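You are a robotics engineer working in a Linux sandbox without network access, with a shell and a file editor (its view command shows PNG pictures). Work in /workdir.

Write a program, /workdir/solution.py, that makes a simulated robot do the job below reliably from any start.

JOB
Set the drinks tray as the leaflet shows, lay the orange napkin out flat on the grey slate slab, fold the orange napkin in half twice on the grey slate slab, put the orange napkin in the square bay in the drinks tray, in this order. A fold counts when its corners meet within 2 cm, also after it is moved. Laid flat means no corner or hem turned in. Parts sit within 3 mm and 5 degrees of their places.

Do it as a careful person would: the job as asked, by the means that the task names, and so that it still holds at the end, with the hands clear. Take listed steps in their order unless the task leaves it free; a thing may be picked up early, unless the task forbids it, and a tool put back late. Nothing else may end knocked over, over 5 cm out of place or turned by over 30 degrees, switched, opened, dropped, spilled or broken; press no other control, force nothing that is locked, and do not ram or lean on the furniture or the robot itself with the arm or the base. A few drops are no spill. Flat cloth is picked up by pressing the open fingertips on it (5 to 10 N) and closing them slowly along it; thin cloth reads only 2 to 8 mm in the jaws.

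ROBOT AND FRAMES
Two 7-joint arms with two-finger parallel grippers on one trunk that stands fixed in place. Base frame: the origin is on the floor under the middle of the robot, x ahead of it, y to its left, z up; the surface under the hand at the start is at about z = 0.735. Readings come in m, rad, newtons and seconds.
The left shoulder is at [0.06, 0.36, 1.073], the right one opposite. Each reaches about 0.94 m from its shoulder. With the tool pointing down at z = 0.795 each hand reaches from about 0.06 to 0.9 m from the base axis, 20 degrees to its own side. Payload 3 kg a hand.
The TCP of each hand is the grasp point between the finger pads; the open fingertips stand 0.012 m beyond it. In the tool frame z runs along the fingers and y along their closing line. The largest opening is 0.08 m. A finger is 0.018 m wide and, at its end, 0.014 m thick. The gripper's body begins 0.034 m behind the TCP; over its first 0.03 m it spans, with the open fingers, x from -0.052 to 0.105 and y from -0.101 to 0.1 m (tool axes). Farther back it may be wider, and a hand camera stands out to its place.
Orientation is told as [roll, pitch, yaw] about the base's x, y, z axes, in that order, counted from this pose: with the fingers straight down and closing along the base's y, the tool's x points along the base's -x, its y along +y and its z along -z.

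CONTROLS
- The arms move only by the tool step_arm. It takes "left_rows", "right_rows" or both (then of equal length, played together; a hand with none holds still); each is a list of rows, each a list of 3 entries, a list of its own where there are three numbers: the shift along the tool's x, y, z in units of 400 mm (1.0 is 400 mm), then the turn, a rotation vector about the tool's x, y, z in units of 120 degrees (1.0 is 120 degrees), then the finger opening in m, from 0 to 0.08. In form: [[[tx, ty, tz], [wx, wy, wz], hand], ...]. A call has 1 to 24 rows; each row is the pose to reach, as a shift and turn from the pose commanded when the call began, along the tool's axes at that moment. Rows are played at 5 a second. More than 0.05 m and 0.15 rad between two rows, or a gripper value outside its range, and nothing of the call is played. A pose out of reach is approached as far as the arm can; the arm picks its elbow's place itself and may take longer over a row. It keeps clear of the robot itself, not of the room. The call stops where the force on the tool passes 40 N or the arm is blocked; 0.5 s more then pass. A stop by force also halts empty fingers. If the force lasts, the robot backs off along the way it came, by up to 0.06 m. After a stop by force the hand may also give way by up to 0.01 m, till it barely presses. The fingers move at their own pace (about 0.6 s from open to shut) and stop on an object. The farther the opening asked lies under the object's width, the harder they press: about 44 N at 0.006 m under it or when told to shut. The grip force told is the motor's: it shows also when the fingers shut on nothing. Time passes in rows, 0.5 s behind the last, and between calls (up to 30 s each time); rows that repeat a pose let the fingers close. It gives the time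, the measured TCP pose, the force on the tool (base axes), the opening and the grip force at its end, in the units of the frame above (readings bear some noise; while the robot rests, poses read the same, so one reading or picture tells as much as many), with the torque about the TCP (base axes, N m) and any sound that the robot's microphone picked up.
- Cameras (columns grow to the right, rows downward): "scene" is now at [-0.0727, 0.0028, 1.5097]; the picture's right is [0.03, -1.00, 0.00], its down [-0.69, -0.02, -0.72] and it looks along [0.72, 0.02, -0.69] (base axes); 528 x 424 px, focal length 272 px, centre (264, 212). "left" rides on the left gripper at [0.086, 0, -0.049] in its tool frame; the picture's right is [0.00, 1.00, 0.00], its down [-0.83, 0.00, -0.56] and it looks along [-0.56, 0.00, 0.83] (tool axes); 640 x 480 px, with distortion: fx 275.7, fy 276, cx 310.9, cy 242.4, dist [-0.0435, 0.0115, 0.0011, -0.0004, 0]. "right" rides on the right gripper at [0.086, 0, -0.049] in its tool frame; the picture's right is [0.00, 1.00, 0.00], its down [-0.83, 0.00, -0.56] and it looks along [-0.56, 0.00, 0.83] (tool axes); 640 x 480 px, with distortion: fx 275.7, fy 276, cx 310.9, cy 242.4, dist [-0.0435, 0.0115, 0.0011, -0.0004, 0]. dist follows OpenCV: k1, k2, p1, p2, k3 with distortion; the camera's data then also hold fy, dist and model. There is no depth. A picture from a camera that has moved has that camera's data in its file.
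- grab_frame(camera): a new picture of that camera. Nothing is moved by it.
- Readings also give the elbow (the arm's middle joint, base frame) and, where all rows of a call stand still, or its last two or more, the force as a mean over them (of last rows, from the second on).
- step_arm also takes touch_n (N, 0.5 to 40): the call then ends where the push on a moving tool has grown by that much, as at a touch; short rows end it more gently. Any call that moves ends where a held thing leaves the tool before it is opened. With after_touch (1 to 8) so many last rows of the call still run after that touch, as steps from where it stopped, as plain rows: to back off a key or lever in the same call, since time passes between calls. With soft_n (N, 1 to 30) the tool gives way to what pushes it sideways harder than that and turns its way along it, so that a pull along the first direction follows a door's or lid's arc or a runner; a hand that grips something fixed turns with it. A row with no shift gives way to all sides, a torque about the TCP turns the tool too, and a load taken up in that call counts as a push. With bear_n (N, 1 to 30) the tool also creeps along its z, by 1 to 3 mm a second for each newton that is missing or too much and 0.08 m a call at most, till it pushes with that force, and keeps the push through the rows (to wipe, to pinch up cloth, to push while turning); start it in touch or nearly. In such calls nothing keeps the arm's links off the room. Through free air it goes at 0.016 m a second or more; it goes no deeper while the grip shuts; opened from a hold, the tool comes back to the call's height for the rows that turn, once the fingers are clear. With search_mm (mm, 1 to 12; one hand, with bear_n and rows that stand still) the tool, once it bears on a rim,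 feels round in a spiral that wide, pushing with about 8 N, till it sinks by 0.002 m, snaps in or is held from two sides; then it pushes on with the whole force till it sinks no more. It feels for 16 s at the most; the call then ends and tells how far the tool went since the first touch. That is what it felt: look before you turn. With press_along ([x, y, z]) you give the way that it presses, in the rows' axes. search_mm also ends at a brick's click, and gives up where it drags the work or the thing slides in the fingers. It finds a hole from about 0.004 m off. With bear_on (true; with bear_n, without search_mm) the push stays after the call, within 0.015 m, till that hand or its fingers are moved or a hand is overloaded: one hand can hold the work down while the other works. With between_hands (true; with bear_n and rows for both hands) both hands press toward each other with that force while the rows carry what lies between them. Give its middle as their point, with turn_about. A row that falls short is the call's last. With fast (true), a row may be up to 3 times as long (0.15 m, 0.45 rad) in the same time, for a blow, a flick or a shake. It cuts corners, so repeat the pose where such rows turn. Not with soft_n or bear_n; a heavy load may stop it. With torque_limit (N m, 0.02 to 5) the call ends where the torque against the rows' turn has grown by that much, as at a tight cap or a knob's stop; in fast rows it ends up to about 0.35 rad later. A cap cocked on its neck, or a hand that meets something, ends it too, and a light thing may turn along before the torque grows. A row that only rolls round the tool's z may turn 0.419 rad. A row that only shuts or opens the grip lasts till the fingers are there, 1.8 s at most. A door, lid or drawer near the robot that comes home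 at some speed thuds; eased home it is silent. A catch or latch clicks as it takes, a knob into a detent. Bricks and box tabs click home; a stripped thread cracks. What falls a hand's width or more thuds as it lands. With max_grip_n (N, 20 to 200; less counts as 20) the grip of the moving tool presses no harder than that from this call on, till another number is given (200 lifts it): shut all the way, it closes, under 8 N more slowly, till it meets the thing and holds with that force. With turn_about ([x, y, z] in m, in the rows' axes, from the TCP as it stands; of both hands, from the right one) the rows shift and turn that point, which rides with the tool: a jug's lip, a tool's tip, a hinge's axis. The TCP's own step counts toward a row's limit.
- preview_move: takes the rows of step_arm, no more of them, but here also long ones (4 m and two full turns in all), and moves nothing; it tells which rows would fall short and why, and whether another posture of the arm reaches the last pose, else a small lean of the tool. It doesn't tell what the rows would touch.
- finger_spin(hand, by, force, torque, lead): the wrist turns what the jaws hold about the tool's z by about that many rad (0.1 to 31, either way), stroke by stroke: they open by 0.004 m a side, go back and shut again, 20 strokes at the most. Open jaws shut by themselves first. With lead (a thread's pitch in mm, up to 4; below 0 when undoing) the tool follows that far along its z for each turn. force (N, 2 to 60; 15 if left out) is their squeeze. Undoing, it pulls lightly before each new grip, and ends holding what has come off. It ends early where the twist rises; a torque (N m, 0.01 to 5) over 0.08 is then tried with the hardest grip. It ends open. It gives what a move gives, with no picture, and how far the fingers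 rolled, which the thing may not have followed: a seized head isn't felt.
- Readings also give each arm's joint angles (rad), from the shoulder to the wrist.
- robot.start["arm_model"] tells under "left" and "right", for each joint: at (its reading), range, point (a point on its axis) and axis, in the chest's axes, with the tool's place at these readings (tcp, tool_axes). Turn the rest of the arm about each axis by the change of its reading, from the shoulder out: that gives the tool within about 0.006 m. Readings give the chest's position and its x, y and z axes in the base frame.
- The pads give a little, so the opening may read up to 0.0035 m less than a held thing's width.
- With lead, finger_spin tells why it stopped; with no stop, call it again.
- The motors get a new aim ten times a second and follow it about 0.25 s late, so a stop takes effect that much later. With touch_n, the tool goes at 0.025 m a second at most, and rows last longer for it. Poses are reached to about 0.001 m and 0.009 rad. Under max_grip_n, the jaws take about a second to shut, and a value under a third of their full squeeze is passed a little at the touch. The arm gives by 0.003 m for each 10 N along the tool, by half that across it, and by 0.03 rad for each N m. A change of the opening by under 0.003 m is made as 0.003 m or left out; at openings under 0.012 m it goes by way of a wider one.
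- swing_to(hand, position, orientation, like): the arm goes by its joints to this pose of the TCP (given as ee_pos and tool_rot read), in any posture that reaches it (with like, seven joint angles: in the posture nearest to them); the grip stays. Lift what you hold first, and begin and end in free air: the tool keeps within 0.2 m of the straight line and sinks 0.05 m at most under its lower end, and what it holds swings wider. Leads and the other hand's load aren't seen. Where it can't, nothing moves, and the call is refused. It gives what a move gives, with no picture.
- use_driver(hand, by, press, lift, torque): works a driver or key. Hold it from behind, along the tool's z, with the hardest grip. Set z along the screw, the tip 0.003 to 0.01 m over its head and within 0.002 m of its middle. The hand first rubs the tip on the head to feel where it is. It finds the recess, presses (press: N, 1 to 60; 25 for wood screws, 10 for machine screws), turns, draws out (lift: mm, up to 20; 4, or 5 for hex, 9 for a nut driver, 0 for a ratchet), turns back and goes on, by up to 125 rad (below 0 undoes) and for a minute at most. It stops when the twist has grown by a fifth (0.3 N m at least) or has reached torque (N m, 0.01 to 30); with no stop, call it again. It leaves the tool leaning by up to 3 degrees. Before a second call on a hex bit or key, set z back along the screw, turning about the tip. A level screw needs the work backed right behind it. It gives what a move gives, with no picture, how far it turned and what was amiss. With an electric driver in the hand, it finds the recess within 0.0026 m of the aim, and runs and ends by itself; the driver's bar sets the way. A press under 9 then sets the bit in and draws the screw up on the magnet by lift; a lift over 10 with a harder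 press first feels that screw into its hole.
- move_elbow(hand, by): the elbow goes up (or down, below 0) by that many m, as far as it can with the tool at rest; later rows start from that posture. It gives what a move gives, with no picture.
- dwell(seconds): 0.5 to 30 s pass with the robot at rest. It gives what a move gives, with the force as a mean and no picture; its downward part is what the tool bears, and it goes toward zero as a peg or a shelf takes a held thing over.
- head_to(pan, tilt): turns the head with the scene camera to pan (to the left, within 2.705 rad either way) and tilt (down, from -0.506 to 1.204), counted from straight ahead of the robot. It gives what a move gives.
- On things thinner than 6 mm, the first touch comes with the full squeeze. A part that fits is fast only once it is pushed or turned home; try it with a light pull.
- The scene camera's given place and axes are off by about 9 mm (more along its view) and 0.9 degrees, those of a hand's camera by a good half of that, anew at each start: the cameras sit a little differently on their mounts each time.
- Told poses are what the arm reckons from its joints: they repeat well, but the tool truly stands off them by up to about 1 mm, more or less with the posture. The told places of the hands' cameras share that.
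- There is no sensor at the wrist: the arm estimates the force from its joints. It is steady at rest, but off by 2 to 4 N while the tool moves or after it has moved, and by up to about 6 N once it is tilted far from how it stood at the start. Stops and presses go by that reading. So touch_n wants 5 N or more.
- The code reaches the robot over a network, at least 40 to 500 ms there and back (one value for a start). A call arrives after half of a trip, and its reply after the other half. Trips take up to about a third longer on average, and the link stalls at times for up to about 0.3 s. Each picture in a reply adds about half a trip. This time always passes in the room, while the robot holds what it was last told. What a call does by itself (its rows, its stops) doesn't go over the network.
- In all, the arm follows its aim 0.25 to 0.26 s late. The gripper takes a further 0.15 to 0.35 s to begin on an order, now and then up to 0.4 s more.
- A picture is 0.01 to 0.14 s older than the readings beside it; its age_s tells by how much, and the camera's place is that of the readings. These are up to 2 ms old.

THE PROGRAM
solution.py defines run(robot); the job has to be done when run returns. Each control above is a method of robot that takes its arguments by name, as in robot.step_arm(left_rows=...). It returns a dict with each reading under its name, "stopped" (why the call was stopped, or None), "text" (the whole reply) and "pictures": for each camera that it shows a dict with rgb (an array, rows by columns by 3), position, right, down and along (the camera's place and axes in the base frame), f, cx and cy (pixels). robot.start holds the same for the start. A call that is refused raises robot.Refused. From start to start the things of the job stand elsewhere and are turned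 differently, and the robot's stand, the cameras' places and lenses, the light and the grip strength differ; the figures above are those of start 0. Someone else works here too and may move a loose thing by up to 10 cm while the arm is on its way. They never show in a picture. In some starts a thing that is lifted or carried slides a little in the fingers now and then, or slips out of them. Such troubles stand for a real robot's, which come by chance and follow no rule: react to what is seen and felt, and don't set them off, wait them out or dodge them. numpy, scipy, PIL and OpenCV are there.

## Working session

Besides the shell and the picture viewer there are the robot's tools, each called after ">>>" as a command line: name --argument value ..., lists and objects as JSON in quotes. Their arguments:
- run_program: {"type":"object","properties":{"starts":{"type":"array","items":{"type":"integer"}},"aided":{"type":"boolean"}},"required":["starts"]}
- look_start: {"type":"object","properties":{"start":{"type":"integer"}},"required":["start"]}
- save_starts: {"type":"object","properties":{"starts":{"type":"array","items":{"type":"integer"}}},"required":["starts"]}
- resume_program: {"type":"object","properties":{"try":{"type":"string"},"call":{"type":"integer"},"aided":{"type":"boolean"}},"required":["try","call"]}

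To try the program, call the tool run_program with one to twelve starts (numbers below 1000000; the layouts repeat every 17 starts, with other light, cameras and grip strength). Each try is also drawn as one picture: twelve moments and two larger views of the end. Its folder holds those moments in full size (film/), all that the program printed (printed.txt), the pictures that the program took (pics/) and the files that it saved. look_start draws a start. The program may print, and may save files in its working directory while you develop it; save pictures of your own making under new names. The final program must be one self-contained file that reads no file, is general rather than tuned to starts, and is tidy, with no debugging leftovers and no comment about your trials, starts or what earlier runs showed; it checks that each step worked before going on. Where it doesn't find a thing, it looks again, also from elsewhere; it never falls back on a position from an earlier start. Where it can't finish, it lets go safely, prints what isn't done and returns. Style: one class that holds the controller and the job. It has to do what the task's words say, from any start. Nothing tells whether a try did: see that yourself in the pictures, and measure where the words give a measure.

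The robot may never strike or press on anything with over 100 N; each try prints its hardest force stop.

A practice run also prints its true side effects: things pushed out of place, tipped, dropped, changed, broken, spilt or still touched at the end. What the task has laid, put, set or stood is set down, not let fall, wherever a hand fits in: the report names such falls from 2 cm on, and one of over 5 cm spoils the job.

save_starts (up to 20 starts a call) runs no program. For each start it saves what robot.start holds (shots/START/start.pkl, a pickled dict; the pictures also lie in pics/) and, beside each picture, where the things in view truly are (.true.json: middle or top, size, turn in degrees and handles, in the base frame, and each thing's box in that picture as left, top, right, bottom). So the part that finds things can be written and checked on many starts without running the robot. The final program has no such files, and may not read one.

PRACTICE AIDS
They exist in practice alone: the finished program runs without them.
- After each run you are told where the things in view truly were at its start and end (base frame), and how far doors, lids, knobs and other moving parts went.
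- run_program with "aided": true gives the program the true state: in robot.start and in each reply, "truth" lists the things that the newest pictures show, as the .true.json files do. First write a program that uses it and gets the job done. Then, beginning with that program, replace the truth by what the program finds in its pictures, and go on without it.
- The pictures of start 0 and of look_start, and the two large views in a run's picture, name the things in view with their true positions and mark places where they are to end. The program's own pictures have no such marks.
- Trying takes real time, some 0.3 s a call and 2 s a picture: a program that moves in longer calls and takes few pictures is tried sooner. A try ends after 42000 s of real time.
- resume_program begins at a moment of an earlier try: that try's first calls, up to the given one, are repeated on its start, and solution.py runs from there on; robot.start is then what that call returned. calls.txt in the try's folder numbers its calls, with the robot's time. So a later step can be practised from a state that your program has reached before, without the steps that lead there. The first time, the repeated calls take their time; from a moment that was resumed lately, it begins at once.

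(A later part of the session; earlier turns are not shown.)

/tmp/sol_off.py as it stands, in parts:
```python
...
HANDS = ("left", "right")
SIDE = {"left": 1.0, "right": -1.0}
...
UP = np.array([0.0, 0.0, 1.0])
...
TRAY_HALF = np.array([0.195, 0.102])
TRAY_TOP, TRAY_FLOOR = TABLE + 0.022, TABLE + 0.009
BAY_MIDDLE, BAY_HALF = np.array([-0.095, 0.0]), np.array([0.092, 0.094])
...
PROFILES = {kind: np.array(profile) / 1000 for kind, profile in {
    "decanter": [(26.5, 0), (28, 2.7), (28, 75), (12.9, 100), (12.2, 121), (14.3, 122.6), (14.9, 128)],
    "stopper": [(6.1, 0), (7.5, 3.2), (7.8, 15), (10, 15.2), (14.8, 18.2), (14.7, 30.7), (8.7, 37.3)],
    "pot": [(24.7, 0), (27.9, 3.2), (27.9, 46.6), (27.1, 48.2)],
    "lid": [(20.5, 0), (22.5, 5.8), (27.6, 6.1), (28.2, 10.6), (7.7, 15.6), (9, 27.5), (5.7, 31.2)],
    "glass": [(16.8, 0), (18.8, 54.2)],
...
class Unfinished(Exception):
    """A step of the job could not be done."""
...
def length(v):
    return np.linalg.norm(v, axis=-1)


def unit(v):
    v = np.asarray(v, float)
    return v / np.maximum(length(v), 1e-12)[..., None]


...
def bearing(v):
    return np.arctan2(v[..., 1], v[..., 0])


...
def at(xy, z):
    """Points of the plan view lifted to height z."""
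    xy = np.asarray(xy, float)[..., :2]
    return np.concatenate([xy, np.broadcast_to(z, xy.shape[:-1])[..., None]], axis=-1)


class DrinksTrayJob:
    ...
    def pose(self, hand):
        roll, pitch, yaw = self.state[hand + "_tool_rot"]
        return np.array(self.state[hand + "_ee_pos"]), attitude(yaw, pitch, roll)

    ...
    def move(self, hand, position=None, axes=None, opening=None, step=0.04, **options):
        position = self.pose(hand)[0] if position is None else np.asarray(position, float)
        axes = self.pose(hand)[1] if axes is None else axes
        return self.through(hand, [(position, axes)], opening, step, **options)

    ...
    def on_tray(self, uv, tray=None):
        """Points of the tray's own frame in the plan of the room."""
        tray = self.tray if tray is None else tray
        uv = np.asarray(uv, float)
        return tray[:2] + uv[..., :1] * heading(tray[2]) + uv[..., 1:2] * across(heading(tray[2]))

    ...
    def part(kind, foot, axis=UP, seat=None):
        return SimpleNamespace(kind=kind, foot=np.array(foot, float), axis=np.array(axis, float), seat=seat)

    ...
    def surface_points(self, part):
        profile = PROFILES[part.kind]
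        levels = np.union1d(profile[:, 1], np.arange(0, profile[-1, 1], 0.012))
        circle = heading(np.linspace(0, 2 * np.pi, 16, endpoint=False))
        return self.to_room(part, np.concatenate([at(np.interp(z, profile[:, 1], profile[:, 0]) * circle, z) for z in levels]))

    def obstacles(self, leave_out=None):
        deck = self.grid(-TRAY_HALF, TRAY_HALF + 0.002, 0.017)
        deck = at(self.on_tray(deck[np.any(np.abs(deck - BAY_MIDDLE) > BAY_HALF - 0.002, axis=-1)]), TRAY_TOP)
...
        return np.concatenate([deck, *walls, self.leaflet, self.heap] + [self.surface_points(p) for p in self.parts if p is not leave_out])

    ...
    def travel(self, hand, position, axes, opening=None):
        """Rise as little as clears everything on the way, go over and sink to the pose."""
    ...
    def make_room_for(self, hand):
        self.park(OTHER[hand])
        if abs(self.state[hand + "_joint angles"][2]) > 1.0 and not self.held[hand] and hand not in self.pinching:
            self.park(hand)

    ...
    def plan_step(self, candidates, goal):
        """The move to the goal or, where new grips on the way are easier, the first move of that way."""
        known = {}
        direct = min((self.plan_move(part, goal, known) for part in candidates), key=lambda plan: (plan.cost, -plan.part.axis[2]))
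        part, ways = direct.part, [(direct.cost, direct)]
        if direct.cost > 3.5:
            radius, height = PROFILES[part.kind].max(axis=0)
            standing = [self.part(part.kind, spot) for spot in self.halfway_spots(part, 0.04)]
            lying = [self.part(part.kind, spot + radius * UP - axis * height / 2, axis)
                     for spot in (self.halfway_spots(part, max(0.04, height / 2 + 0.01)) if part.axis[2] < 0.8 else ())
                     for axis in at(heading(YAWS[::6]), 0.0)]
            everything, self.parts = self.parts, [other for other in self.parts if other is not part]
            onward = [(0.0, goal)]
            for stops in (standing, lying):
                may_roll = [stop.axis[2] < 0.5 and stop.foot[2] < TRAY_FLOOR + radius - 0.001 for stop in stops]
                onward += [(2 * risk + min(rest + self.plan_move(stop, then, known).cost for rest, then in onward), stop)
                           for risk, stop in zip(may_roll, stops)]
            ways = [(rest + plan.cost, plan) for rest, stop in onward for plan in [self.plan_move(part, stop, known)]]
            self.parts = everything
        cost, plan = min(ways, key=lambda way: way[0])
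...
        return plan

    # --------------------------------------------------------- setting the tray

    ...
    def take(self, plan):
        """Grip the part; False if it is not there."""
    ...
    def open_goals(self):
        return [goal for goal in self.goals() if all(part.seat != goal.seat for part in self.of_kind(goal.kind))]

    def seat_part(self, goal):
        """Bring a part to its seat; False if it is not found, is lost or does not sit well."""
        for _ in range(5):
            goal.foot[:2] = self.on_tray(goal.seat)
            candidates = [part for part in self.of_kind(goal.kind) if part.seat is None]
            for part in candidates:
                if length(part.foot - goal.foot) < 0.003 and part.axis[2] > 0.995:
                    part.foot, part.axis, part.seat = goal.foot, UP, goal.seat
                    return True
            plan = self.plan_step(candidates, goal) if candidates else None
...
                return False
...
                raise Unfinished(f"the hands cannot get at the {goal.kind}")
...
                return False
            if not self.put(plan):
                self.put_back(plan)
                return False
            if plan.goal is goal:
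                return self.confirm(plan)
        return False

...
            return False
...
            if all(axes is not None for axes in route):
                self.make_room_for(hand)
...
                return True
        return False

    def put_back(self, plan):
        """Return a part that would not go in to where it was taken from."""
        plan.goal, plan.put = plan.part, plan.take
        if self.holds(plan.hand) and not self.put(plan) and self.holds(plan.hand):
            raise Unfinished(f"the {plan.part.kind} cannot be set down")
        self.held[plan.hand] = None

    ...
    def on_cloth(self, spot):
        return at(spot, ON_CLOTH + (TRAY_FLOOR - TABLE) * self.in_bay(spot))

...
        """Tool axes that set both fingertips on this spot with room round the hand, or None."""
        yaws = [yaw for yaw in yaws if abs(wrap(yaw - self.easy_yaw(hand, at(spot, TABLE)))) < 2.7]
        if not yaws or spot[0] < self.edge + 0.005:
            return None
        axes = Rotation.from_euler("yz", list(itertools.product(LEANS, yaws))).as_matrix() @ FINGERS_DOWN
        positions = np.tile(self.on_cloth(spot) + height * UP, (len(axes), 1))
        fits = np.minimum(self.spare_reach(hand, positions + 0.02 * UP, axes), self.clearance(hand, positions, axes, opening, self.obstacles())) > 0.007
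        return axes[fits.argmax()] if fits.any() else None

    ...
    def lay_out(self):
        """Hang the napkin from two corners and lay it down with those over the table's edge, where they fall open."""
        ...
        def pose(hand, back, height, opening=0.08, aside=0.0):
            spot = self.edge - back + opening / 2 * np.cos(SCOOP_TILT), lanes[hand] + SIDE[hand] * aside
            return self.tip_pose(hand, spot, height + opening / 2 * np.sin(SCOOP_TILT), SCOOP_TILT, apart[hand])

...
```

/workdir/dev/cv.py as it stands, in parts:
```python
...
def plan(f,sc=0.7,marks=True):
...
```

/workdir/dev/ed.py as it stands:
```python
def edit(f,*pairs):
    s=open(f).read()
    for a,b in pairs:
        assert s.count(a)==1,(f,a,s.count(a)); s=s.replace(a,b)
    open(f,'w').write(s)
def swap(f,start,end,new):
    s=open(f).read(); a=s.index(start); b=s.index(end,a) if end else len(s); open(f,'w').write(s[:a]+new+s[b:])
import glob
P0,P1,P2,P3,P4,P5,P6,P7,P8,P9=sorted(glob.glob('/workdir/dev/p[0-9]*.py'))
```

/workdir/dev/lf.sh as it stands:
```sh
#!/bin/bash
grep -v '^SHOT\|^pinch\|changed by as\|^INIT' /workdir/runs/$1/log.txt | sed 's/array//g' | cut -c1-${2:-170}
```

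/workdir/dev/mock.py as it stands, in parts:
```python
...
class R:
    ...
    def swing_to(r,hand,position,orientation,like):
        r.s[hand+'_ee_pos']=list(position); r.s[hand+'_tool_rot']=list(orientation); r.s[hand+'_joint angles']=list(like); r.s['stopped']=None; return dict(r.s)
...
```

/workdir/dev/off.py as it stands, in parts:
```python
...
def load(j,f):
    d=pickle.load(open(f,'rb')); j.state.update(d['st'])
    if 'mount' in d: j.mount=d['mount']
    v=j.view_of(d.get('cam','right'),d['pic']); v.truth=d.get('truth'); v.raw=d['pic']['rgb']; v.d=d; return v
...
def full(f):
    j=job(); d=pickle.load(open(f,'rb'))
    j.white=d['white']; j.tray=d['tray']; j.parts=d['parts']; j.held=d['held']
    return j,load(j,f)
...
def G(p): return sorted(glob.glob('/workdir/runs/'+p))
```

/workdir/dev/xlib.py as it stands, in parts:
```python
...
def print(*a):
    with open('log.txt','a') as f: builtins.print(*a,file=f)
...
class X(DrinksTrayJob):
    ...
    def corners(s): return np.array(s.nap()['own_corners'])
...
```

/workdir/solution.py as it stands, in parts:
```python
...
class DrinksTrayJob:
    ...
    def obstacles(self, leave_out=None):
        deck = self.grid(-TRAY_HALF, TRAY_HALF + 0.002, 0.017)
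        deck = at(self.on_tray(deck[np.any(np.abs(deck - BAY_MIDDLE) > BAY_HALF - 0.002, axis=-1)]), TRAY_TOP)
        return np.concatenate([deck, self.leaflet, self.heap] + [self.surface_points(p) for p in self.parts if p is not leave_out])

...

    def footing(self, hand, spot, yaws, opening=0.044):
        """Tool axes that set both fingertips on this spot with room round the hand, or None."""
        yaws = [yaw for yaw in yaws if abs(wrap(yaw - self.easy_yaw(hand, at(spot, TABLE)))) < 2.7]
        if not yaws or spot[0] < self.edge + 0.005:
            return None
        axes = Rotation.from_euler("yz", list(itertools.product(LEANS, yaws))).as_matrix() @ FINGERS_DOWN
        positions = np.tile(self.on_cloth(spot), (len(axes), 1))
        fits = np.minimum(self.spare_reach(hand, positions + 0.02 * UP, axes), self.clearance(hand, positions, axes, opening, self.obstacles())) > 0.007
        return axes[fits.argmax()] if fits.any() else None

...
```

View /workdir/v/a.png

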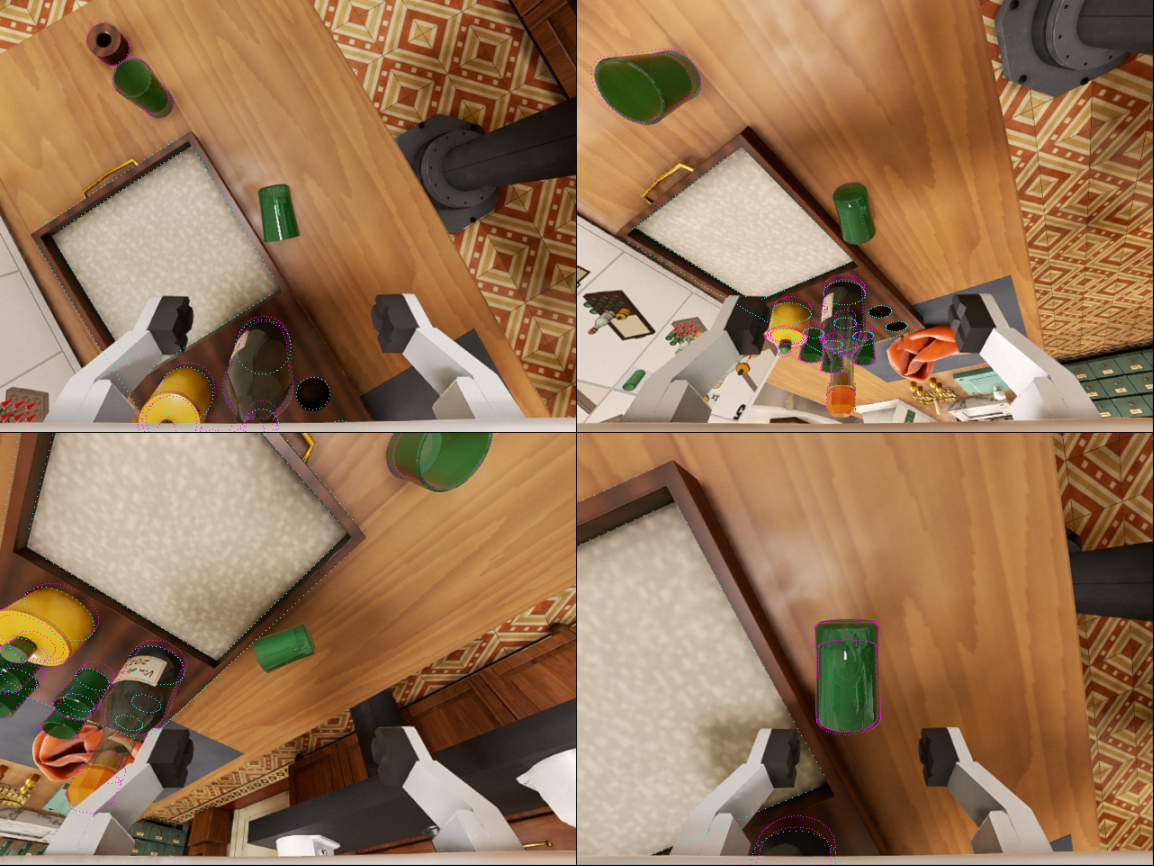

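```bash
cd /workdir && cat > /tmp/e.py <<'E'
exec(open('dev/ed.py').read())
edit(P5,('''        return np.concatenate([deck, self.leaflet, self.heap] +''','''        corners = np.array([(1, 1), (-1, 1), (-1, -1), (1, -1), (1, 1)])
        frame = np.linspace(corners[:-1], corners[1:], 40).reshape(-1, 2)
        walls = [at(self.on_tray(middle + half * frame), z) for middle, half in ((0.0, TRAY_HALF), (BAY_MIDDLE, BAY_HALF)) for z in (TRAY_FLOOR, TRAY_TOP)]
        return np.concatenate([deck, *walls, self.leaflet, self.heap] +'''))
edit(P6,('''        cost, plan = min(ways, key=lambda way: way[0])
        if cost > 60:
            raise Unfinished(f"the hands cannot get at the {goal.kind}")
        return plan
''','''        cost, plan = min(ways, key=lambda way: way[0])
        plan.total = cost
        return plan
'''),
('''            plan = self.plan_step(candidates, goal) if candidates else None
            if not plan or not self.take(plan):
                return False
''','''            plan = self.plan_step(candidates, goal) if candidates else None
            if not plan or (plan.cost > 4.5 and self.draw_clear(plan.part)):
                return False
            if plan.total > 60:
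                raise Unfinished(f"the hands cannot get at the {goal.kind}")
            if not self.take(plan):
                return False
'''),
('''    def put_back(self, plan):''','''    def draw_clear(self, part):
        """Slide a fallen part away from what it has rolled against, with the fingertips astride its top; False if that is not done."""
        body, middle, radius = self.surface_points(part), self.middle(part), PROFILES[part.kind][:, 0].max()
        others = self.obstacles(part)
        others = others[length(others[:, None] - body).min(axis=1) < 0.022]
        if part.axis[2] > 0.8 or not len(others) or body[:, 2].min() > TRAY_FLOOR + 0.005:
            return False
        spots = middle[:2] + [[0.0], [0.035]] * unit(middle[:2] - others[:, :2].mean(axis=0))
        for hand, yaw in itertools.product(sorted(HANDS, key=lambda hand: -SIDE[hand] * middle[1]), (0.0, np.pi)):
            route = [self.footing(hand, spot, [bearing(part.axis) + yaw], radius, np.ptp(body[:, 2])) for spot in spots]
            if all(axes is not None for axes in route):
                self.make_room_for(hand)
                self.travel(hand, at(middle, body[:, 2].max() + 0.03), route[0], radius)
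                self.move(hand, middle, step=0.004, touch_n=6)
                self.move(hand, at(spots[1], self.pose(hand)[0][2]), step=0.004, bear_n=4, press_along=(-UP @ route[0]).tolist())
                self.move(hand, self.pose(hand)[0] + 0.04 * UP, step=0.005)
                return True
        return False

    def put_back(self, plan):'''))
edit(P8,('''    def footing(self, hand, spot, yaws, opening=0.044):''','''    def footing(self, hand, spot, yaws, opening=0.044, height=0.0):'''),
('np.tile(self.on_cloth(spot), (len(axes), 1))','np.tile(self.on_cloth(spot) + height * UP, (len(axes), 1))'))
E
python3 /tmp/e.py; cat > /tmp/t2.py <<'E'
exec(open('dev/off.py').read())
import time
j,v=full(G('035_start64/094*.pkl')[0]); p=[q for q in j.parts if q.kind=='glass' and q.seat is None][0]
t=time.time(); pl=j.plan_step([p],j.open_goals()[0]); print(pl.cost,pl.total,np.degrees([pl.pitch,pl.take]),time.time()-t)
for n in 'make_room_for travel move'.split(): setattr(j,n,lambda *a,n=n,**k: print(n,a[:2],k))
print(j.draw_clear(p))
E
python3 /tmp/t2.py; python3 dev/lp.py 035_start60 035_start51 035_start53 035_start57 035_start63
```

```text
54.197024960987385 59.853979648309185 [-65.  75.] 23.708028554916382

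== 035_start60INIT [0.542  0.148 0.898  0.478] [0.72   0.340] 703.8 
104:0.4 1010 OPEN p2.1 p2.1 S321 p1.9 LAY_ S236 
111:0.69 1111 DRAW 
112:0.96 1111 FOLD DRAW 
113:0.96 1111 [252 253 256 266 362 364] 
118:0.49 1111 [  2   9 258 259 259 261] TURN 
119:0.5 1111 [  2   8 257 258 259 260] 
120:0.5 1111 [  1   9 253 254 255 256] FOLD DRAW 
121:0.49 1110 [  3   8 259 260 260 261] 
126:0.27 1111 [2 3 3 6 7 8] TURN 
127:0.27 1111 [1 3 3 7 7 8] STOW DRAW 
128:0.26 1111 [2 3 4 6 7 8] 1111 [1 2 2 7 7 8] END 
== 035_start51INIT [0.542  0.148 0.898  0.478] [0.72   0.345] 823.2 
124:0.31 0101 OPEN p2.2 p1.8 S313 p2.2 LAY_ S236 
131:0.75 1111 DRAW 
132:0.96 1111 FOLD DRAW 
133:0.96 1111 [254 260 263 264 359 376] !l(reach) !r(reach) MIS left fold>scoop>arrival 
134:0.96 1111 DRAW 
135:0.97 1111 FOLD DRAW 
136:0.96 1111 [255 260 263 264 359 377] 
141:0.49 1111 [ 15  16 257 259 262 263] TURN 
142:0.49 1111 [ 15  17 257 258 263 264] 
143:0.5 1111 [ 16  16 255 257 260 261] FOLD DRAW 
144:0.5 1110 [ 16  18 260 262 265 266] 
149:0.27 1011 [12 12 13 20 22 30] MIS fold>folded 
150:0.27 1011 OPEN p2.9 MIS right trail 
152:0.26 0001 OPEN p2.5 p1.8 S241 p1.8 LAY_ S225 
159:0.68 1011 DRAW 
160:0.93 0011 TAKE p2.2 p2.2 LAY_ S236 
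164:0.71 1011 DRAW 
165:0.96 0011 TAKE p2.2 p2.2 LAY_ S236 
169:0.7 1011 DRAW 
170:0.96 1011 OPEN p2.2 p0.0 MIS right pinch_corner>pinch>pinch>pinches 
173:0.54 1000 DRAW 
174:0.72 0010 OPEN p1.8 p1.8 S322 p6.8 LAY_ S180 
181:0.66 1010 DRAW 
182:0.91 1011 TAKE p2.2 p2.2 LAY_ S236 
186:0.7 1111 DRAW 
187:0.97 1111 FOLD DRAW 
188:0.95 1111 [250 251 258 260 357 364] 
193:0.49 1011 [ 18  22 257 260 261 266] TURN 
194:0.51 1101 [ 17  22 257 260 261 265] 
195:0.5 1111 [ 16  21 256 259 259 263] FOLD DRAW 
196:0.51 1111 [ 17  35 251 253 264 268] 
201:0.26 1111 [ 8 10 14 30 32 32] TURN 
202:0.26 1111 [ 9  9 14 30 31 32] STOW DRAW 
203:0.27 1111 [ 7 11 14 31 33 34] 1111 [ 6  8 12 28 30 32] END 
== 035_start53INIT [0.542  0.096 0.898  0.426] [0.72   0.261] 644.6 
92:0.3 0010 OPEN p2.3 p2.0 S312 p1.6 LAY_ S236 
99:0.75 1111 DRAW 
100:0.98 1111 FOLD DRAW 
101:0.98 1111 [255 256 260 261 360 370] 
106:0.5 1111 [  5  14 256 261 265 270] TURN 
107:0.49 1111 [  5  14 255 260 263 268] 
108:0.49 1111 [  5  14 253 258 261 266] FOLD DRAW 
109:0.51 1101 [  6  13 257 263 265 271] !l(reach) !r(reach) MIS right fold>go>arrival !r(reach) !l(reach) !r(reach) !l(reach) !r(reach) 
111:0.44 1111 DRAW !r(reach) 
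112:0.5 1111 OPEN p3.1 !r(reach) !r(reach) !r(reach) MIS right pinch_corner>hover>arrival !r(reach) !r(reach) !r(reach) 
114:0.5 0101 DRAW !r(reach) 
115:0.5 0110 OPEN p10.1 !r(reach) !l(arm) MIS left trail>carry>arrival !r(reach) !r(reach) !r(reach) 
116:0.2 0000 OPEN p3.1 !r(reach) !l(arm) MIS left trail>carry>arrival !r(reach) !r(reach) !r(reach) 
117:0.2 0100 OPEN p2.3 !r(reach) !l(arm) !r(reach) !r(reach) MIS right pinch_corner>hover>arrival !r(reach) !r(reach) !r(reach) 
119:0.28 0101 OPEN p3.1 !r(reach) !l(arm) !r(reach) MIS right trail !r(reach) !r(reach) !r(reach) 
121:0.26 0110 OPEN p2.0 !r(reach) !l(arm) !r(reach) !r(reach) MIS right pinch_corner>hover>arrival !r(reach) !r(reach) !r(reach) 
123:0.56 1100 DRAW !r(reach) 
124:0.64 1100 OPEN p2.0 !r(reach) !l(arm) !r(reach) !r(reach) MIS right pinch_corner>hover>arrival !r(reach) !r(reach) !r(reach) 
126:0.41 0010 DRAW !r(reach) 
127:0.42 0010 OPEN p2.0 !r(reach) !r(reach) !r(reach) MIS right pinch_corner>hover>arrival !r(reach) !r(reach) !r(reach) 
129:0.45 0000 OPEN p2.3 !r(reach) !l(arm) MIS left trail>carry>arrival !r(reach) !r(reach) !r(reach) 
130:0.19 0100 OPEN p2.7 !r(reach) !l(arm) !r(reach) MIS right trail !r(reach) !r(reach) !r(reach) 
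132:0.53 0010 DRAW !r(reach) 
133:0.54 0110 OPEN p2.0 !r(reach) !l(arm) MIS left trail>carry>arrival !r(reach) !r(reach) Not done: lay the napkin out flat, fold the napkin twice, put the napkin in the bay (the napkin does not lie flat) !r(reach) END 
== 035_start57INIT [0.542  0.198 0.898  0.528] [0.72   0.389] 542.2 
87:0.33 0011 OPEN p2.3 p1.7 S303 p2.3 LAY_ S232 
94:0.58 1111 DRAW 
95:0.98 1111 FOLD DRAW 
96:0.98 1111 [258 260 263 264 369 370] 
101:0.5 1111 [  5   9 255 259 260 264] TURN 
102:0.5 1111 [  5   9 254 257 259 263] 
103:0.51 1111 [  5   9 253 256 258 261] FOLD DRAW 
104:0.5 1111 [  5   9 257 260 263 266] 
109:0.26 1111 [ 5  6  8  9 10 11] TURN 
110:0.26 1111 [ 6  6  8  8  9 11] 
111:0.26 1111 [ 6  6  7  8  8 10] STOW DRAW 
112:0.26 1111 [ 6  7  8  8  9 10] !r(reach) MIS right stow>scoop>arrival 
113:0.26 1111 OPEN p10.1 MIS right trail 
115:0.36 0100 DRAW 
116:0.38 0100 OPEN p2.3 p1.8 S315 p2.5 LAY_ S236 
123:0.49 1111 DRAW 
124:0.85 1111 DRAW 
125:0.87 1111 DRAW 
126:0.86 1111 DRAW 
127:0.87 1111 DRAW 
128:0.85 1111 TAKE p3.6 p2.5 LAY_ S227 
132:0.28 
133:0.28 
134:0.28 Not done: lay the napkin out flat, fold the napkin twice, put the napkin in the bay (the napkin is nowhere within reach) END 
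== 035_start63INIT [0.544  0.047 0.9    0.377] [0.722  0.231] 449.9 
80:0.42 0001 OPEN p10.9 !l(lost) MIS left trail>carry>pinches 
81:0.26 1011 OPEN p8.8 p2.0 S297 p2.2 LAY_ S221 
88:0.72 0111 DRAW 
89:0.93 1011 TAKE p2.0 p2.0 LAY_ S231 
93:0.71 1111 DRAW 
94:0.97 1111 FOLD DRAW 
95:0.94 1011 [250 254 255 266 351 374] !l(reach) !r(reach) MIS left fold>go>arrival !l(reach) !r(reach) !l(reach) !r(reach) !r(reach) 
97:0.89 0011 DRAW !r(reach) 
98:0.97 1111 FOLD DRAW !r(reach) 
99:0.95 1011 [245 254 263 267 356 372] MIS fold>slide_out !l(reach) !r(reach) !r(reach) !r(reach) 
100:0.95 1011 DRAW !r(reach) 
101:0.97 1011 TAKE !r(reach) MIS right take_near_corners>pinch_corner>hover>arrival !r(reach) !r(reach) !r(reach) 
102:0.97 1011 TAKE !r(reach) MIS right take_near_corners>pinch_corner>hover>arrival !r(reach) !r(reach) !r(reach) 
103:0.97 1111 FOLD DRAW !r(reach) 
104:0.95 1011 [246 255 258 267 353 372] !l(reach) !r(reach) MIS left fold>go>arrival !l(reach) !r(reach) !l(reach) !r(reach) !r(reach) 
106:0.91 0011 DRAW !r(reach) 
107:0.97 1111 FOLD DRAW !r(reach) 
108:0.95 1011 [245 255 260 266 354 371] !l(reach) !r(reach) MIS left fold>go>arrival !l(reach) !r(reach) !l(reach) !r(reach) !r(reach) 
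110:0.93 0011 DRAW !r(reach) 
111:0.97 1111 FOLD DRAW !r(reach) 
112:0.95 1011 [243 256 259 266 355 369] !l(reach) !r(reach) MIS left fold>go>arrival !l(reach) !r(reach) !l(reach) !r(reach) Not done: fold the napkin twice, put the napkin in the bay (the napkin does not stay folded) !r(reach) END Traceback (most recent call last):
  File "/tmp/t2.py", line 6, in <module>
    print(j.draw_clear(p))
          ~~~~~~~~~~~~^^^
  File "/tmp/sol_off.py", line 1170, in draw_clear
    route = [self.footing(hand, spot, [bearing(part.axis) + yaw], radius, np.ptp(body[:, 2])) for spot in spots]
             ~~~~~~~~~~~~^^^^^^^^^^^^^^^^^^^^^^^^^^^^^^^^^^^^^^^^^^^^^^^^^^^^^^^^^^^^^^^^^^^^
  File "/tmp/sol_off.py", line 1320, in footing
    if not yaws or spot[0] < self.edge + 0.005:
                             ^^^^^^^^^
  File "/tmp/sol_off.py", line 1219, in edge
    return self.slab[0, 0] - TABLE_MARGIN
           ~~~~~~~~~^^^^^^
TypeError: 'NoneType' object is not subscriptable
```

```bash
cd /workdir && for s in 51 57 53 63; do echo == $s; sed -n '/^INIT/,$p' runs/035_start$s/log.txt | grep -A0 'out of reach\|MISHAP' | head -$([ $s -ge 53 -a $s -ne 57 ] && echo 8 || echo 3) | cut -c1-620; done; head -5 runs/035_start53/calls.txt | cut -c1-300
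```

```text
== 51
  !left [ 0.7 49.6 84.9] 994.1 1147.0 [0.4963, 0.514, 0.8297] [0.644, 0.0, -1.572] [0.5, 2.3, 0.4] 0.0799 0.1  ['left hand out of reach, approached as far as the arm can: row 1 (row 1: joint 6 at its end (1 is at the shoulder); short by 0.019 m and 0.0 rad)']
  !right [  0.3 -34.1  76.4] 994.1 1147.0 [0.4963, 0.1914, 0.8206] [-0.679, -0.276, 1.789] [-0.8, -4.4, 1.0] 0.0796 0.1  ['left hand out of reach, approached as far as the arm can: row 1 (row 1: joint 6 at its end (1 is at the shoulder); short by 0.019 m and 0.0 rad)']
MISHAP the left hand did not get to its place ['f', 'fold', 'scoop', 'check_arrival'] 994.1
== 57
  !right [ 0.1 -2.9 38.7] 989.1 1276.5 [0.4957, 0.3654, 0.7835] [-0.649, 0.0, 1.567] [-0.8, -0.1, -1.9] 0.08 0.0  ['right hand out of reach, approached as far as the arm can: row 5 (row 5: the arm is stretched; short by 0.008 m and 0.0 rad)']
MISHAP the right hand did not get to its place ['f', 'stow', 'scoop', 'check_arrival'] 989.1
--
== 53
  !left [-56.8  -0.8 -87.9] 1018.5 1246.9 [0.491, 0.2455, 0.7641] [0.096, 0.0, -1.567] [2.2, -0.3, -0.5] 0.0023 20.6  ['right hand out of reach, approached as far as the arm can: row 5 (row 5: joint 3, 6 at its end (1 is at the shoulder); short by 0.003 m and 0.087 rad)']
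  !right [-54.8  -1.8 -88.2] 1018.5 1246.9 [0.4961, 0.1384, 0.7631] [-0.204, -0.34, 1.639] [0.5, 0.9, -1.8] 0.002 20.2  ['right hand out of reach, approached as far as the arm can: row 5 (row 5: joint 3, 6 at its end (1 is at the shoulder); short by 0.003 m and 0.087 rad)']
MISHAP the right hand did not get to its place ['f', 'fold', 'go', 'check_arrival'] 1018.5
  !right [-75.1   0.5  -6.4] 1019.5 1250.0 [0.4959, 0.1389, 0.7636] [-0.204, -0.342, 1.639] [-0.9, -0.7, -1.1] 0.002 20.2  ['right hand out of reach, approached as far as the arm can: row 1 (row 1: joint 3, 6 at its end (1 is at the shoulder); short by 0.015 m and 0.07 rad)']
  !left [-64.4   0.1  -3.6] 1019.5 1250.0 [0.5066, 0.2456, 0.7664] [0.075, -0.007, -1.567] [2.0, -0.5, 1.1] 0.0023 20.0  ['right hand out of reach, approached as far as the arm can: row 1 (row 1: joint 3, 6 at its end (1 is at the shoulder); short by 0.015 m and 0.07 rad)']
  !right [ -0.2  -1.9 -41.7] 1022.2 1255.9 [0.4957, 0.137, 0.7819] [-0.204, -0.342, 1.639] [1.0, 0.2, -2.6] 0.0402 0.0  ['right hand out of reach, approached as far as the arm can: row 6 (row 6: joint 3, 6 at its end (1 is at the shoulder); short by 0.007 m and 0.0 rad)']
  !left [  0.1   0.7 -36. ] 1022.2 1255.9 [0.5067, 0.2463, 0.7904] [0.075, -0.007, -1.567] [1.1, -1.2, 0.9] 0.0402 0.0  ['right hand out of reach, approached as far as the arm can: row 6 (row 6: joint 3, 6 at its end (1 is at the shoulder); short by 0.007 m and 0.0 rad)']
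  !right [  63.4  384.5 -108.4] 1026.0 1260.5 [0.4434, -0.1755, 0.9216] [-0.037, -0.239, 0.986] [2.0, 0.0, -0.8] 0.0402 0.1  ['right hand out of reach, approached as far as the arm can: row 8 (row 8: joint 6, 7 at its end (1 is at the shoulder); short by 0.023 m and 0.052 rad)']
== 63
MISHAP the napkin is not in the left hand ['f', 'open_out', 'trail', 'carry', 'check_pinches'] 470.1
--
  !left [-52.5  -0.5 -93.4] 760.6 1041.9 [0.499, 0.3499, 0.7586] [0.321, -0.002, -1.573] [-1.4, -1.0, -0.6] 0.0019 16.8  ['right hand out of reach, approached as far as the arm can: row 3 (row 3: joint 3 at its end (1 is at the shoulder); short by 0.003 m and 0.07 rad)']
  !right [-52.9   0.2 -96.7] 760.6 1041.9 [0.5004, 0.1105, 0.7546] [-0.415, -0.322, 1.712] [0.2, 1.4, -0.6] 0.0022 16.7  ['right hand out of reach, approached as far as the arm can: row 3 (row 3: joint 3 at its end (1 is at the shoulder); short by 0.003 m and 0.07 rad)']
MISHAP the left hand did not get to its place ['f', 'fold', 'go', 'check_arrival'] 760.6
  !left [-37.5   1.   -2.9] 763.3 1049.6 [0.5355, 0.3509, 0.7671] [0.166, -0.003, -1.569] [-1.2, -1.8, -0.4] 0.0019 17.4  ['right hand out of reach, approached as far as the arm can: row 2 (row 2: joint 6 at its end (1 is at the shoulder); short by 0.016 m and 0.122 rad)']
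  !right [-52.   -0.4  -9.6] 763.3 1049.6 [0.521, 0.1101, 0.7604] [-0.295, -0.233, 1.674] [-0.5, 0.6, 0.7] 0.0022 17.4  ['right hand out of reach, approached as far as the arm can: row 2 (row 2: joint 6 at its end (1 is at the shoulder); short by 0.016 m and 0.122 rad)']
  !left [-0.3  0.1 -0.7] 765.9 1055.2 [0.5352, 0.351, 0.8264] [0.157, -0.003, -1.569] [-0.6, -0.5, -0.9] 0.0398 0.0  ['right hand out of reach, approached as far as the arm can: row 8 (row 8: joint 3, 6, 7 at its end (1 is at the shoulder); short by 0.02 m and 0.017 rad)']
1 4.3 s step_arm
2 9.6 s step_arm
3 10.0 s grab_frame
4 13.8 s step_arm
5 14.2 s grab_frame
```

```bash
cd /workdir && ls dev; cat > dev/jt.py <<'E'
import glob,pickle,sys,numpy as np
np.set_printoptions(precision=2,suppress=True,linewidth=200,sign=' ',floatmode='fixed')
r,a,b=sys.argv[1],int(sys.argv[2]),int(sys.argv[3])
for f in sorted(glob.glob(f'/workdir/runs/{r}/*.pkl')):
    n=f.split('/')[-1]
    if a<=int(n[:3])<=b:
        st=pickle.load(open(f,'rb'))['st']
        print(n[:7].ljust(7),*[f"{np.array(st[h+'_ee_pos'])}{np.array(st[h+'_joint angles'])}" for h in('left','right')])
E
python3 dev/jt.py 035_start53 100 112; echo; python3 dev/jt.py 035_start63 94 97; echo; python3 dev/jt.py 035_start51 132 140; echo; python3 dev/jt.py 035_start57 104 113; python3 - <<'E'
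import pickle,numpy as np
np.set_printoptions(precision=3,suppress=True,linewidth=200)
s=pickle.load(open('/workdir/shots/0/start.pkl','rb'))['arm_model']
for h in('left','right'):
    for k,v in s[h].items(): print(h,k,np.array(v).tolist())
E
```

```text
ba.pkl
bak034
base0.py
build.sh
cal.pkl
crop.py
cv.py
ed.py
fl.py
lc.sh
lf.sh
lg.sh
lint.py
lp.py
ls.py
mock.py
mont.py
off.py
old_xf_comb.py
old_xf_face.py
old_xf_scoop.py
p0_head.py
p1_motion.py
p2_camera.py
p3_trayvision.py
p4_partvision.py
p5_plan.py
p6_tray.py
p7_clothvision.py
p8_cloth.py
p9_fold.py
pv.py
queue.txt
t_ba.py
t_cal.py
t_det.py
t_prof.py
t_reach.py
tail.py
x1.py
x10.py
x11.py
x12.py
x13.py
x14.py
x14b.py
x2.py
x3.py
x4.py
x5.py
x6.py
x7.py
x8.py
x9.py
xc.py
xf.py
xlib.py
xp.py
zc.py
100top. [ 0.75  0.26  0.99][-0.03  0.94  0.33  0.83 -0.18  1.78  0.21] [ 0.38 -0.56  1.03][-0.51 -0.48 -0.05  2.66 -0.03  0.95 -0.77]
101top. [ 0.75  0.26  0.99][-0.05  0.96  0.39  0.80 -0.23  1.80  0.23] [ 0.38 -0.56  1.03][-0.51 -0.48 -0.05  2.66 -0.03  0.95 -0.77]
102stud [ 0.50  0.37  0.75][-1.57  1.22  1.03  2.55 -2.65  0.75 -0.06] [ 0.50  0.14  0.75][ 0.11  1.03  0.75  1.85 -2.27  0.62  0.79]
103low. [ 0.55  0.38  0.85][-1.40  0.96  1.33  2.32 -1.22  1.01 -0.82] [ 0.55  0.14  0.85][-0.16  1.13  1.08  1.73 -1.03  0.73 -0.30]
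104low. [ 0.55  0.38  0.85][-1.40  0.96  1.33  2.32 -1.22  1.01 -0.82] [ 0.55  0.14  0.85][-0.16  1.13  1.08  1.73 -1.03  0.73 -0.30]
105stud [ 0.66  0.37  0.76][-1.01  1.20  1.08  1.87 -1.32  1.02 -0.94] [ 0.65  0.12  0.76][-0.03  1.39  0.98  1.32 -1.02  0.74 -0.48]
106top. [ 0.75  0.26  0.99][-0.03  0.95  0.33  0.82 -0.19  1.79  0.22] [ 0.38 -0.56  1.03][-0.59 -0.47  0.03  2.66  0.02  0.96 -0.80]
107top. [ 0.75  0.26  0.99][ 0.02  0.91  0.21  0.86 -0.10  1.76  0.18] [ 0.38 -0.56  1.03][-0.59 -0.48  0.03  2.66  0.02  0.96 -0.80]
108top. [ 0.75  0.26  0.99][ 0.04  0.93  0.18  0.82 -0.07  1.78  0.17] [ 0.38 -0.56  1.03][-0.59 -0.48  0.03  2.66  0.02  0.96 -0.80]
109top. [ 0.75  0.26  0.99][ 0.05  0.94  0.16  0.80 -0.06  1.80  0.17] [ 0.38 -0.56  1.03][-0.59 -0.47  0.03  2.66  0.02  0.96 -0.80]
110stud [ 0.50  0.24  0.75][-0.95  0.90  0.97  2.52 -2.54  0.80  0.52] [ 0.50  0.14  0.75][-1.75 -1.01  2.57  2.01 -0.14 -0.41 -0.33]
111top. [ 0.75  0.26  0.99][-0.02  0.95  0.32  0.81 -0.18  1.80  0.21] [ 0.44 -0.18  0.92][-2.24 -0.24  2.52  2.22 -2.65 -0.57  2.07]
112top. [ 0.75  0.26  0.99][-0.02  0.94  0.32  0.82 -0.18  1.79  0.21] [ 0.44 -0.18  0.93][-2.23 -0.21  2.50  2.23 -2.66 -0.57  2.07]

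094top. [ 0.75  0.23  0.99][-0.01  1.04  0.45  0.68 -0.28  1.85  0.28] [ 0.38 -0.56  1.03][-0.81 -0.49  0.25  2.66  0.14  0.96 -0.89]
095top. [ 0.75  0.23  0.99][-0.03  1.02  0.48  0.72 -0.30  1.84  0.29] [ 0.38 -0.56  1.03][-0.81 -0.49  0.24  2.66  0.14  0.96 -0.89]
096stud [ 0.50  0.35  0.75][-1.87 -0.89  2.21  2.50  2.72  0.59 -3.52] [ 0.51  0.11  0.75][-1.80 -0.97  2.63  2.08 -0.04 -0.47 -0.48]
097top. [ 0.75  0.23  0.99][ 0.02  0.99  0.34  0.73 -0.19  1.82  0.25] [ 0.46 -0.19  0.92][-2.03 -0.28  2.29  2.20 -2.68 -0.58  2.08]

132top. [ 0.75  0.35  0.99][-0.28  0.95  0.60  0.90 -0.41  1.78  0.18] [ 0.38 -0.56  1.03][-0.41 -0.48 -0.14  2.66 -0.09  0.96 -0.71]
133top. [ 0.75  0.34  0.99][-0.29  0.98  0.65  0.87 -0.46  1.81  0.20] [ 0.38 -0.56  1.03][-0.41 -0.48 -0.14  2.66 -0.09  0.96 -0.71]
134top. [ 0.75  0.34  0.99][-0.13  0.89  0.29  0.90 -0.18  1.76  0.10] [ 0.38 -0.56  1.03][-0.45 -0.48 -0.11  2.67 -0.07  0.95 -0.73]
135top. [ 0.75  0.34  0.99][-0.10  0.91  0.24  0.87 -0.16  1.78  0.09] [ 0.38 -0.56  1.03][-0.45 -0.48 -0.11  2.67 -0.07  0.95 -0.73]
136top. [ 0.75  0.35  0.99][-0.11  0.91  0.26  0.88 -0.18  1.77  0.10] [ 0.38 -0.56  1.03][-0.45 -0.48 -0.11  2.67 -0.07  0.95 -0.73]
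137stud [ 0.50  0.46  0.75][-1.74  1.22  1.00  2.47 -2.60  0.58 -0.26] [ 0.50  0.22  0.75][ 0.48  1.03  0.50  1.58 -1.99  0.49  0.74]
138low. [ 0.55  0.46  0.85][-1.51  0.83  1.27  2.32 -1.11  0.90 -1.05] [ 0.55  0.22  0.85][ 0.11  1.19  1.00  1.45 -0.92  0.77 -0.34]
139low. [ 0.55  0.46  0.85][-1.51  0.83  1.27  2.32 -1.11  0.90 -1.05] [ 0.55  0.22  0.85][ 0.11  1.19  1.00  1.45 -0.92  0.77 -0.34]
140stud [ 0.66  0.47  0.76][-1.10  1.13  0.99  1.85 -1.21  0.94 -1.09] [ 0.66  0.22  0.76][ 0.40  1.57  0.95  0.66 -0.81  0.93 -0.72]

104top. [ 0.75  0.39  0.99][-0.04  0.87 -0.00  0.92 -0.01  1.74 -0.04] [ 0.38 -0.56  1.03][-0.59 -0.47  0.03  2.66  0.02  0.96 -0.80]
105stud [ 0.50  0.38  0.75][-1.55  1.19  1.02  2.55 -2.65  0.73 -0.03] [ 0.50  0.27  0.75][ 0.52  1.15  0.56  1.41 -1.89  0.55  0.59]
106low. [ 0.55  0.38  0.85][-1.39  0.93  1.32  2.33 -1.20  0.98 -0.83] [ 0.55  0.27  0.85][ 0.24  1.30  1.04  1.22 -0.97  0.87 -0.35]
107low. [ 0.55  0.38  0.85][-1.39  0.93  1.32  2.33 -1.20  0.98 -0.83] [ 0.55  0.27  0.85][ 0.24  1.30  1.04  1.22 -0.97  0.87 -0.35]
108stud [ 0.65  0.39  0.76][-1.02  1.15  1.03  1.91 -1.29  0.96 -0.81] [ 0.66  0.28  0.76][ 0.53  1.62  0.88  0.57 -1.07  0.69 -0.66]
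109top. [ 0.75  0.39  0.99][-0.17  0.90  0.25  0.89 -0.18  1.77  0.03] [ 0.38 -0.56  1.03][-0.59 -0.47  0.03  2.66  0.01  0.96 -0.79]
110top. [ 0.75  0.39  0.99][-0.02  0.87 -0.04  0.92  0.01  1.74 -0.05] [ 0.38 -0.56  1.03][-0.59 -0.47  0.03  2.66  0.01  0.96 -0.79]
111top. [ 0.75  0.39  0.99][-0.01  0.89 -0.07  0.89  0.03  1.76 -0.06] [ 0.38 -0.56  1.03][-0.59 -0.47  0.03  2.66  0.01  0.96 -0.79]
112top. [ 0.75  0.39  0.99][ 0.00  0.89 -0.07  0.89  0.03  1.76 -0.06] [ 0.38 -0.56  1.03][-0.59 -0.47  0.03  2.66  0.01  0.96 -0.79]
113top. [ 0.75  0.39  0.99][-0.02  0.88 -0.04  0.90  0.01  1.75 -0.05] [ 0.38 -0.56  1.03][-0.46 -0.48 -0.09  2.66 -0.06  0.96 -0.73]
left at [0.1206, -0.32969, 0.1295, 2.39843, 0.04747, 1.06989, 0.22235]
left range [[-2.86234, 2.86234], [-1.72788, 1.72788], [-2.86234, 2.86234], [0.10472, 3.03687], [-2.86234, 2.86234], [-0.57596, 3.12414], [-3.64774, 2.07694]]
left point [[0.06, 0.36, 0.0], [0.06, 0.36, 0.0], [-0.0415, 0.3723, 0.299], [0.034, 0.3524, 0.3255], [0.4005, 0.2663, 0.2137], [0.4005, 0.2663, 0.2137], [0.4865, 0.247, 0.1067]]
left axis [[0.0, 0.0, -1.0], [0.1203, 0.9927, 0.0], [0.3213, -0.039, -0.9462], [0.2407, 0.9697, 0.0418], [-0.8563, 0.1919, 0.4795], [0.2187, 0.9758, 0.0002], [-0.0008, 0.0, 1.0]]
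left slides [False, False, False, False, False, False, False]
left tcp [0.4866, 0.247, 0.0067]
left tool_axes [[-1.0, -0.0018, -0.0008], [-0.0018, 1.0, 0.0], [0.0008, 0.0, -1.0]]
right at [0.30875, -0.00942, 0.14102, 2.12773, 0.0007, 1.02451, 0.44872]
right range [[-2.86234, 2.86234], [-1.72788, 1.72788], [-2.86234, 2.86234], [0.10472, 3.03687], [-2.86234, 2.86234], [-0.57596, 3.12414], [-3.64774, 2.07694]]
right point [[0.06, -0.36, 0.0], [0.06, -0.36, 0.0], [0.0571, -0.3609, 0.316], [0.1314, -0.3251, 0.3168], [0.4655, -0.164, 0.1873], [0.4655, -0.164, 0.1873], [0.5447, -0.126, 0.0802]]
right axis [[0.0, 0.0, 1.0], [-0.3038, 0.9527, 0.0], [-0.009, -0.0029, 1.0], [-0.4346, 0.9006, -0.0013], [0.7693, 0.3705, -0.5205], [-0.4343, 0.9008, -0.0007], [-0.0008, -0.0012, -1.0]]
right slides [False, False, False, False, False, False, False]
right tcp [0.5446, -0.1261, -0.0198]
right tool_axes [[-1.0, -0.0004, 0.0008], [-0.0005, 1.0, -0.0012], [-0.0008, -0.0012, -1.0]]
```

```bash
cd /workdir
dev/lf.sh 035_start51 | sed -n '/^DO open_out/,$p' | grep -v '^NAP\|^SPAN' | awk '/^DO fold/{n++} n>=2' | grep -v 'open_out\|lay_out\|take_near' | head -70
```

```text
DO fold 135 1037.9
DO draw_hem 135 1037.9
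C 136 [[759, 220, 1], [499, 212, 5], [506, 475, -12], [761, 483, 1]] top 6 open 0.96 gaps [255 260 263 264 359 377]
NOTE [0.5001 0.5029] 0.511
REL shut left 9.4 [[11, -3, 0]]
REL shut right 1.8 [[5, 0, 17]]
REL apex left 9.4 [[11, -3, 0]]
REL apex right 1.8 [[5, 1, 17]]
REL down left 9.4 [[11, -4, 1], [7, 21, -8]]
REL down right 1.8 [[12, 16, -6], [6, 0, 17]]
C 141 [[670, 218, 1], [685, 223, 1], [673, 481, 13], [682, 480, 1]] top 20 open 0.49 gaps [ 15  16 257 259 262 263]
NOTE [ 0.0029 -0.0063 -0.0005  0.007 ] 0.006614157928836107
DO turn_napkin 141 1125.3
C 142 [[827, 391, 1], [822, 407, 1], [564, 402, 13], [565, 411, 1]] top 19 open 0.49 gaps [ 15  17 257 258 263 264]
C 143 [[825, 332, 1], [820, 347, 1], [564, 336, 13], [565, 346, 1]] top 20 open 0.5 gaps [ 16  16 255 257 260 261]
DO fold 143 1165.8
DO draw_hem 143 1165.8
C 144 [[761, 339, 1], [756, 354, 1], [495, 338, 13], [496, 346, -3]] top 20 open 0.5 gaps [ 16  18 260 262 265 266]
NOTE [0.4926 0.5039] 0.511
REL shut left 2.5 [[-3, 1, 26], [10, 0, 17]]
REL shut right 2.5 []
REL apex left 2.2 [[-2, 1, 25], [10, 0, 16]]
REL apex right 2.2 []
REL down left 2.9 [[-13, 22, -10], [6, 19, -10], [-2, 1, 25], [9, 0, 16]]
REL down right 2.2 []
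C 149 [[682, 335, 1], [677, 354, 1], [689, 356, 1], [680, 365, 4]] top 24 open 0.27 gaps [12 12 13 20 22 30]
NOTE [ 0.0085 -0.0083  0.      0.0026] 0.020711482999945824
MISHAP the napkin's corners do not meet ['f', 'fold', 'check_folded'] 1259.7
DO draw_hem 159 1442.3
DO draw_hem 164 1529.1
DO draw_hem 169 1617.8
DO draw_hem 173 1700.6
DO draw_hem 181 1842.1
DO draw_hem 186 1926.2
DO fold 187 1951.9
DO draw_hem 187 1951.9
C 188 [[758, 478, 1], [758, 220, 3], [509, 213, -13], [507, 473, -12]] top 9 open 0.95 gaps [250 251 258 260 357 364]
NOTE [0.4993 0.4978] 0.511
REL shut left 2.2 [[6, 1, -2]]
REL shut right 9.0 [[13, -2, 2]]
REL apex left 2.2 [[6, 0, -2]]
REL apex right 9.0 [[12, -3, 1]]
REL down left 2.2 [[11, 29, -7], [5, 0, -1]]
REL down right 9.0 [[10, 25, -3], [11, -3, 1]]
C 193 [[679, 485, 1], [677, 224, 4], [665, 220, 17], [664, 480, 16]] top 17 open 0.49 gaps [ 18  22 257 260 261 266]
NOTE [ 0.     -0.0032 -0.0003  0.0016] 0.007892563488213123
DO turn_napkin 193 2039.6
C 194 [[563, 413, 1], [824, 403, 5], [827, 392, 17], [567, 397, 16]] top 17 open 0.51 gaps [ 17  22 257 260 261 265]
C 195 [[561, 347, 1], [820, 343, 5], [823, 332, 16], [564, 332, 16]] top 16 open 0.5 gaps [ 16  21 256 259 259 263]
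DO fold 195 2080.4
DO draw_hem 195 2080.4
C 196 [[496, 344, -1], [760, 336, 5], [763, 324, 17], [510, 317, 17]] top 17 open 0.51 gaps [ 17  35 251 253 264 268]
NOTE [0.4938 0.5011] 0.511
REL shut left 2.9 [[9, 0, 16], [-20, 5, 6]]
REL shut right 2.2 []
REL apex left 2.2 [[9, 0, 16], [-20, 3, 4]]
REL apex right 2.2 []
REL down left 2.2 [[8, 0, 16], [9, 18, -7], [10, 18, -2], [-20, 3, 5]]
REL down right 2.2 []
C 201 [[687, 334, 11], [677, 340, 4], [678, 338, 12], [674, 308, 3]] top 19 open 0.26 gaps [ 8 10 14 30 32 32]
NOTE [-0.0034  0.0009  0.0019  0.0061] 0.00652309572462486
DO turn_napkin 201 2173.3
C 202 [[567, 281, 12], [576, 274, 4], [575, 277, 12], [580, 306, 3]] top 20 open 0.26 gaps [ 9  9 14 30 31 32]
DO stow 202 2197.6
DO draw_hem 202 2197.6
C 203 [[499, 281, 10], [509, 274, 4], [508, 275, 11], [514, 307, 3]] top 19 open 0.27 gaps [ 7 11 14 31 33 34]
NOTE [0.4959 0.4987] 0.511
REL shut right 3.2 [[39, 2, 19], [45, -5, 5], [46, 5, 8], [13, 0, -2]]
REL stow right 3.2 [[38, 7, 18], [26, -27, 3], [44, 8, 6], [14, 0, -2]]
REL stow right 3.2 [[39, 5, 18], [25, -27, 3], [43, 8, 6], [13, 0, -2]]
```

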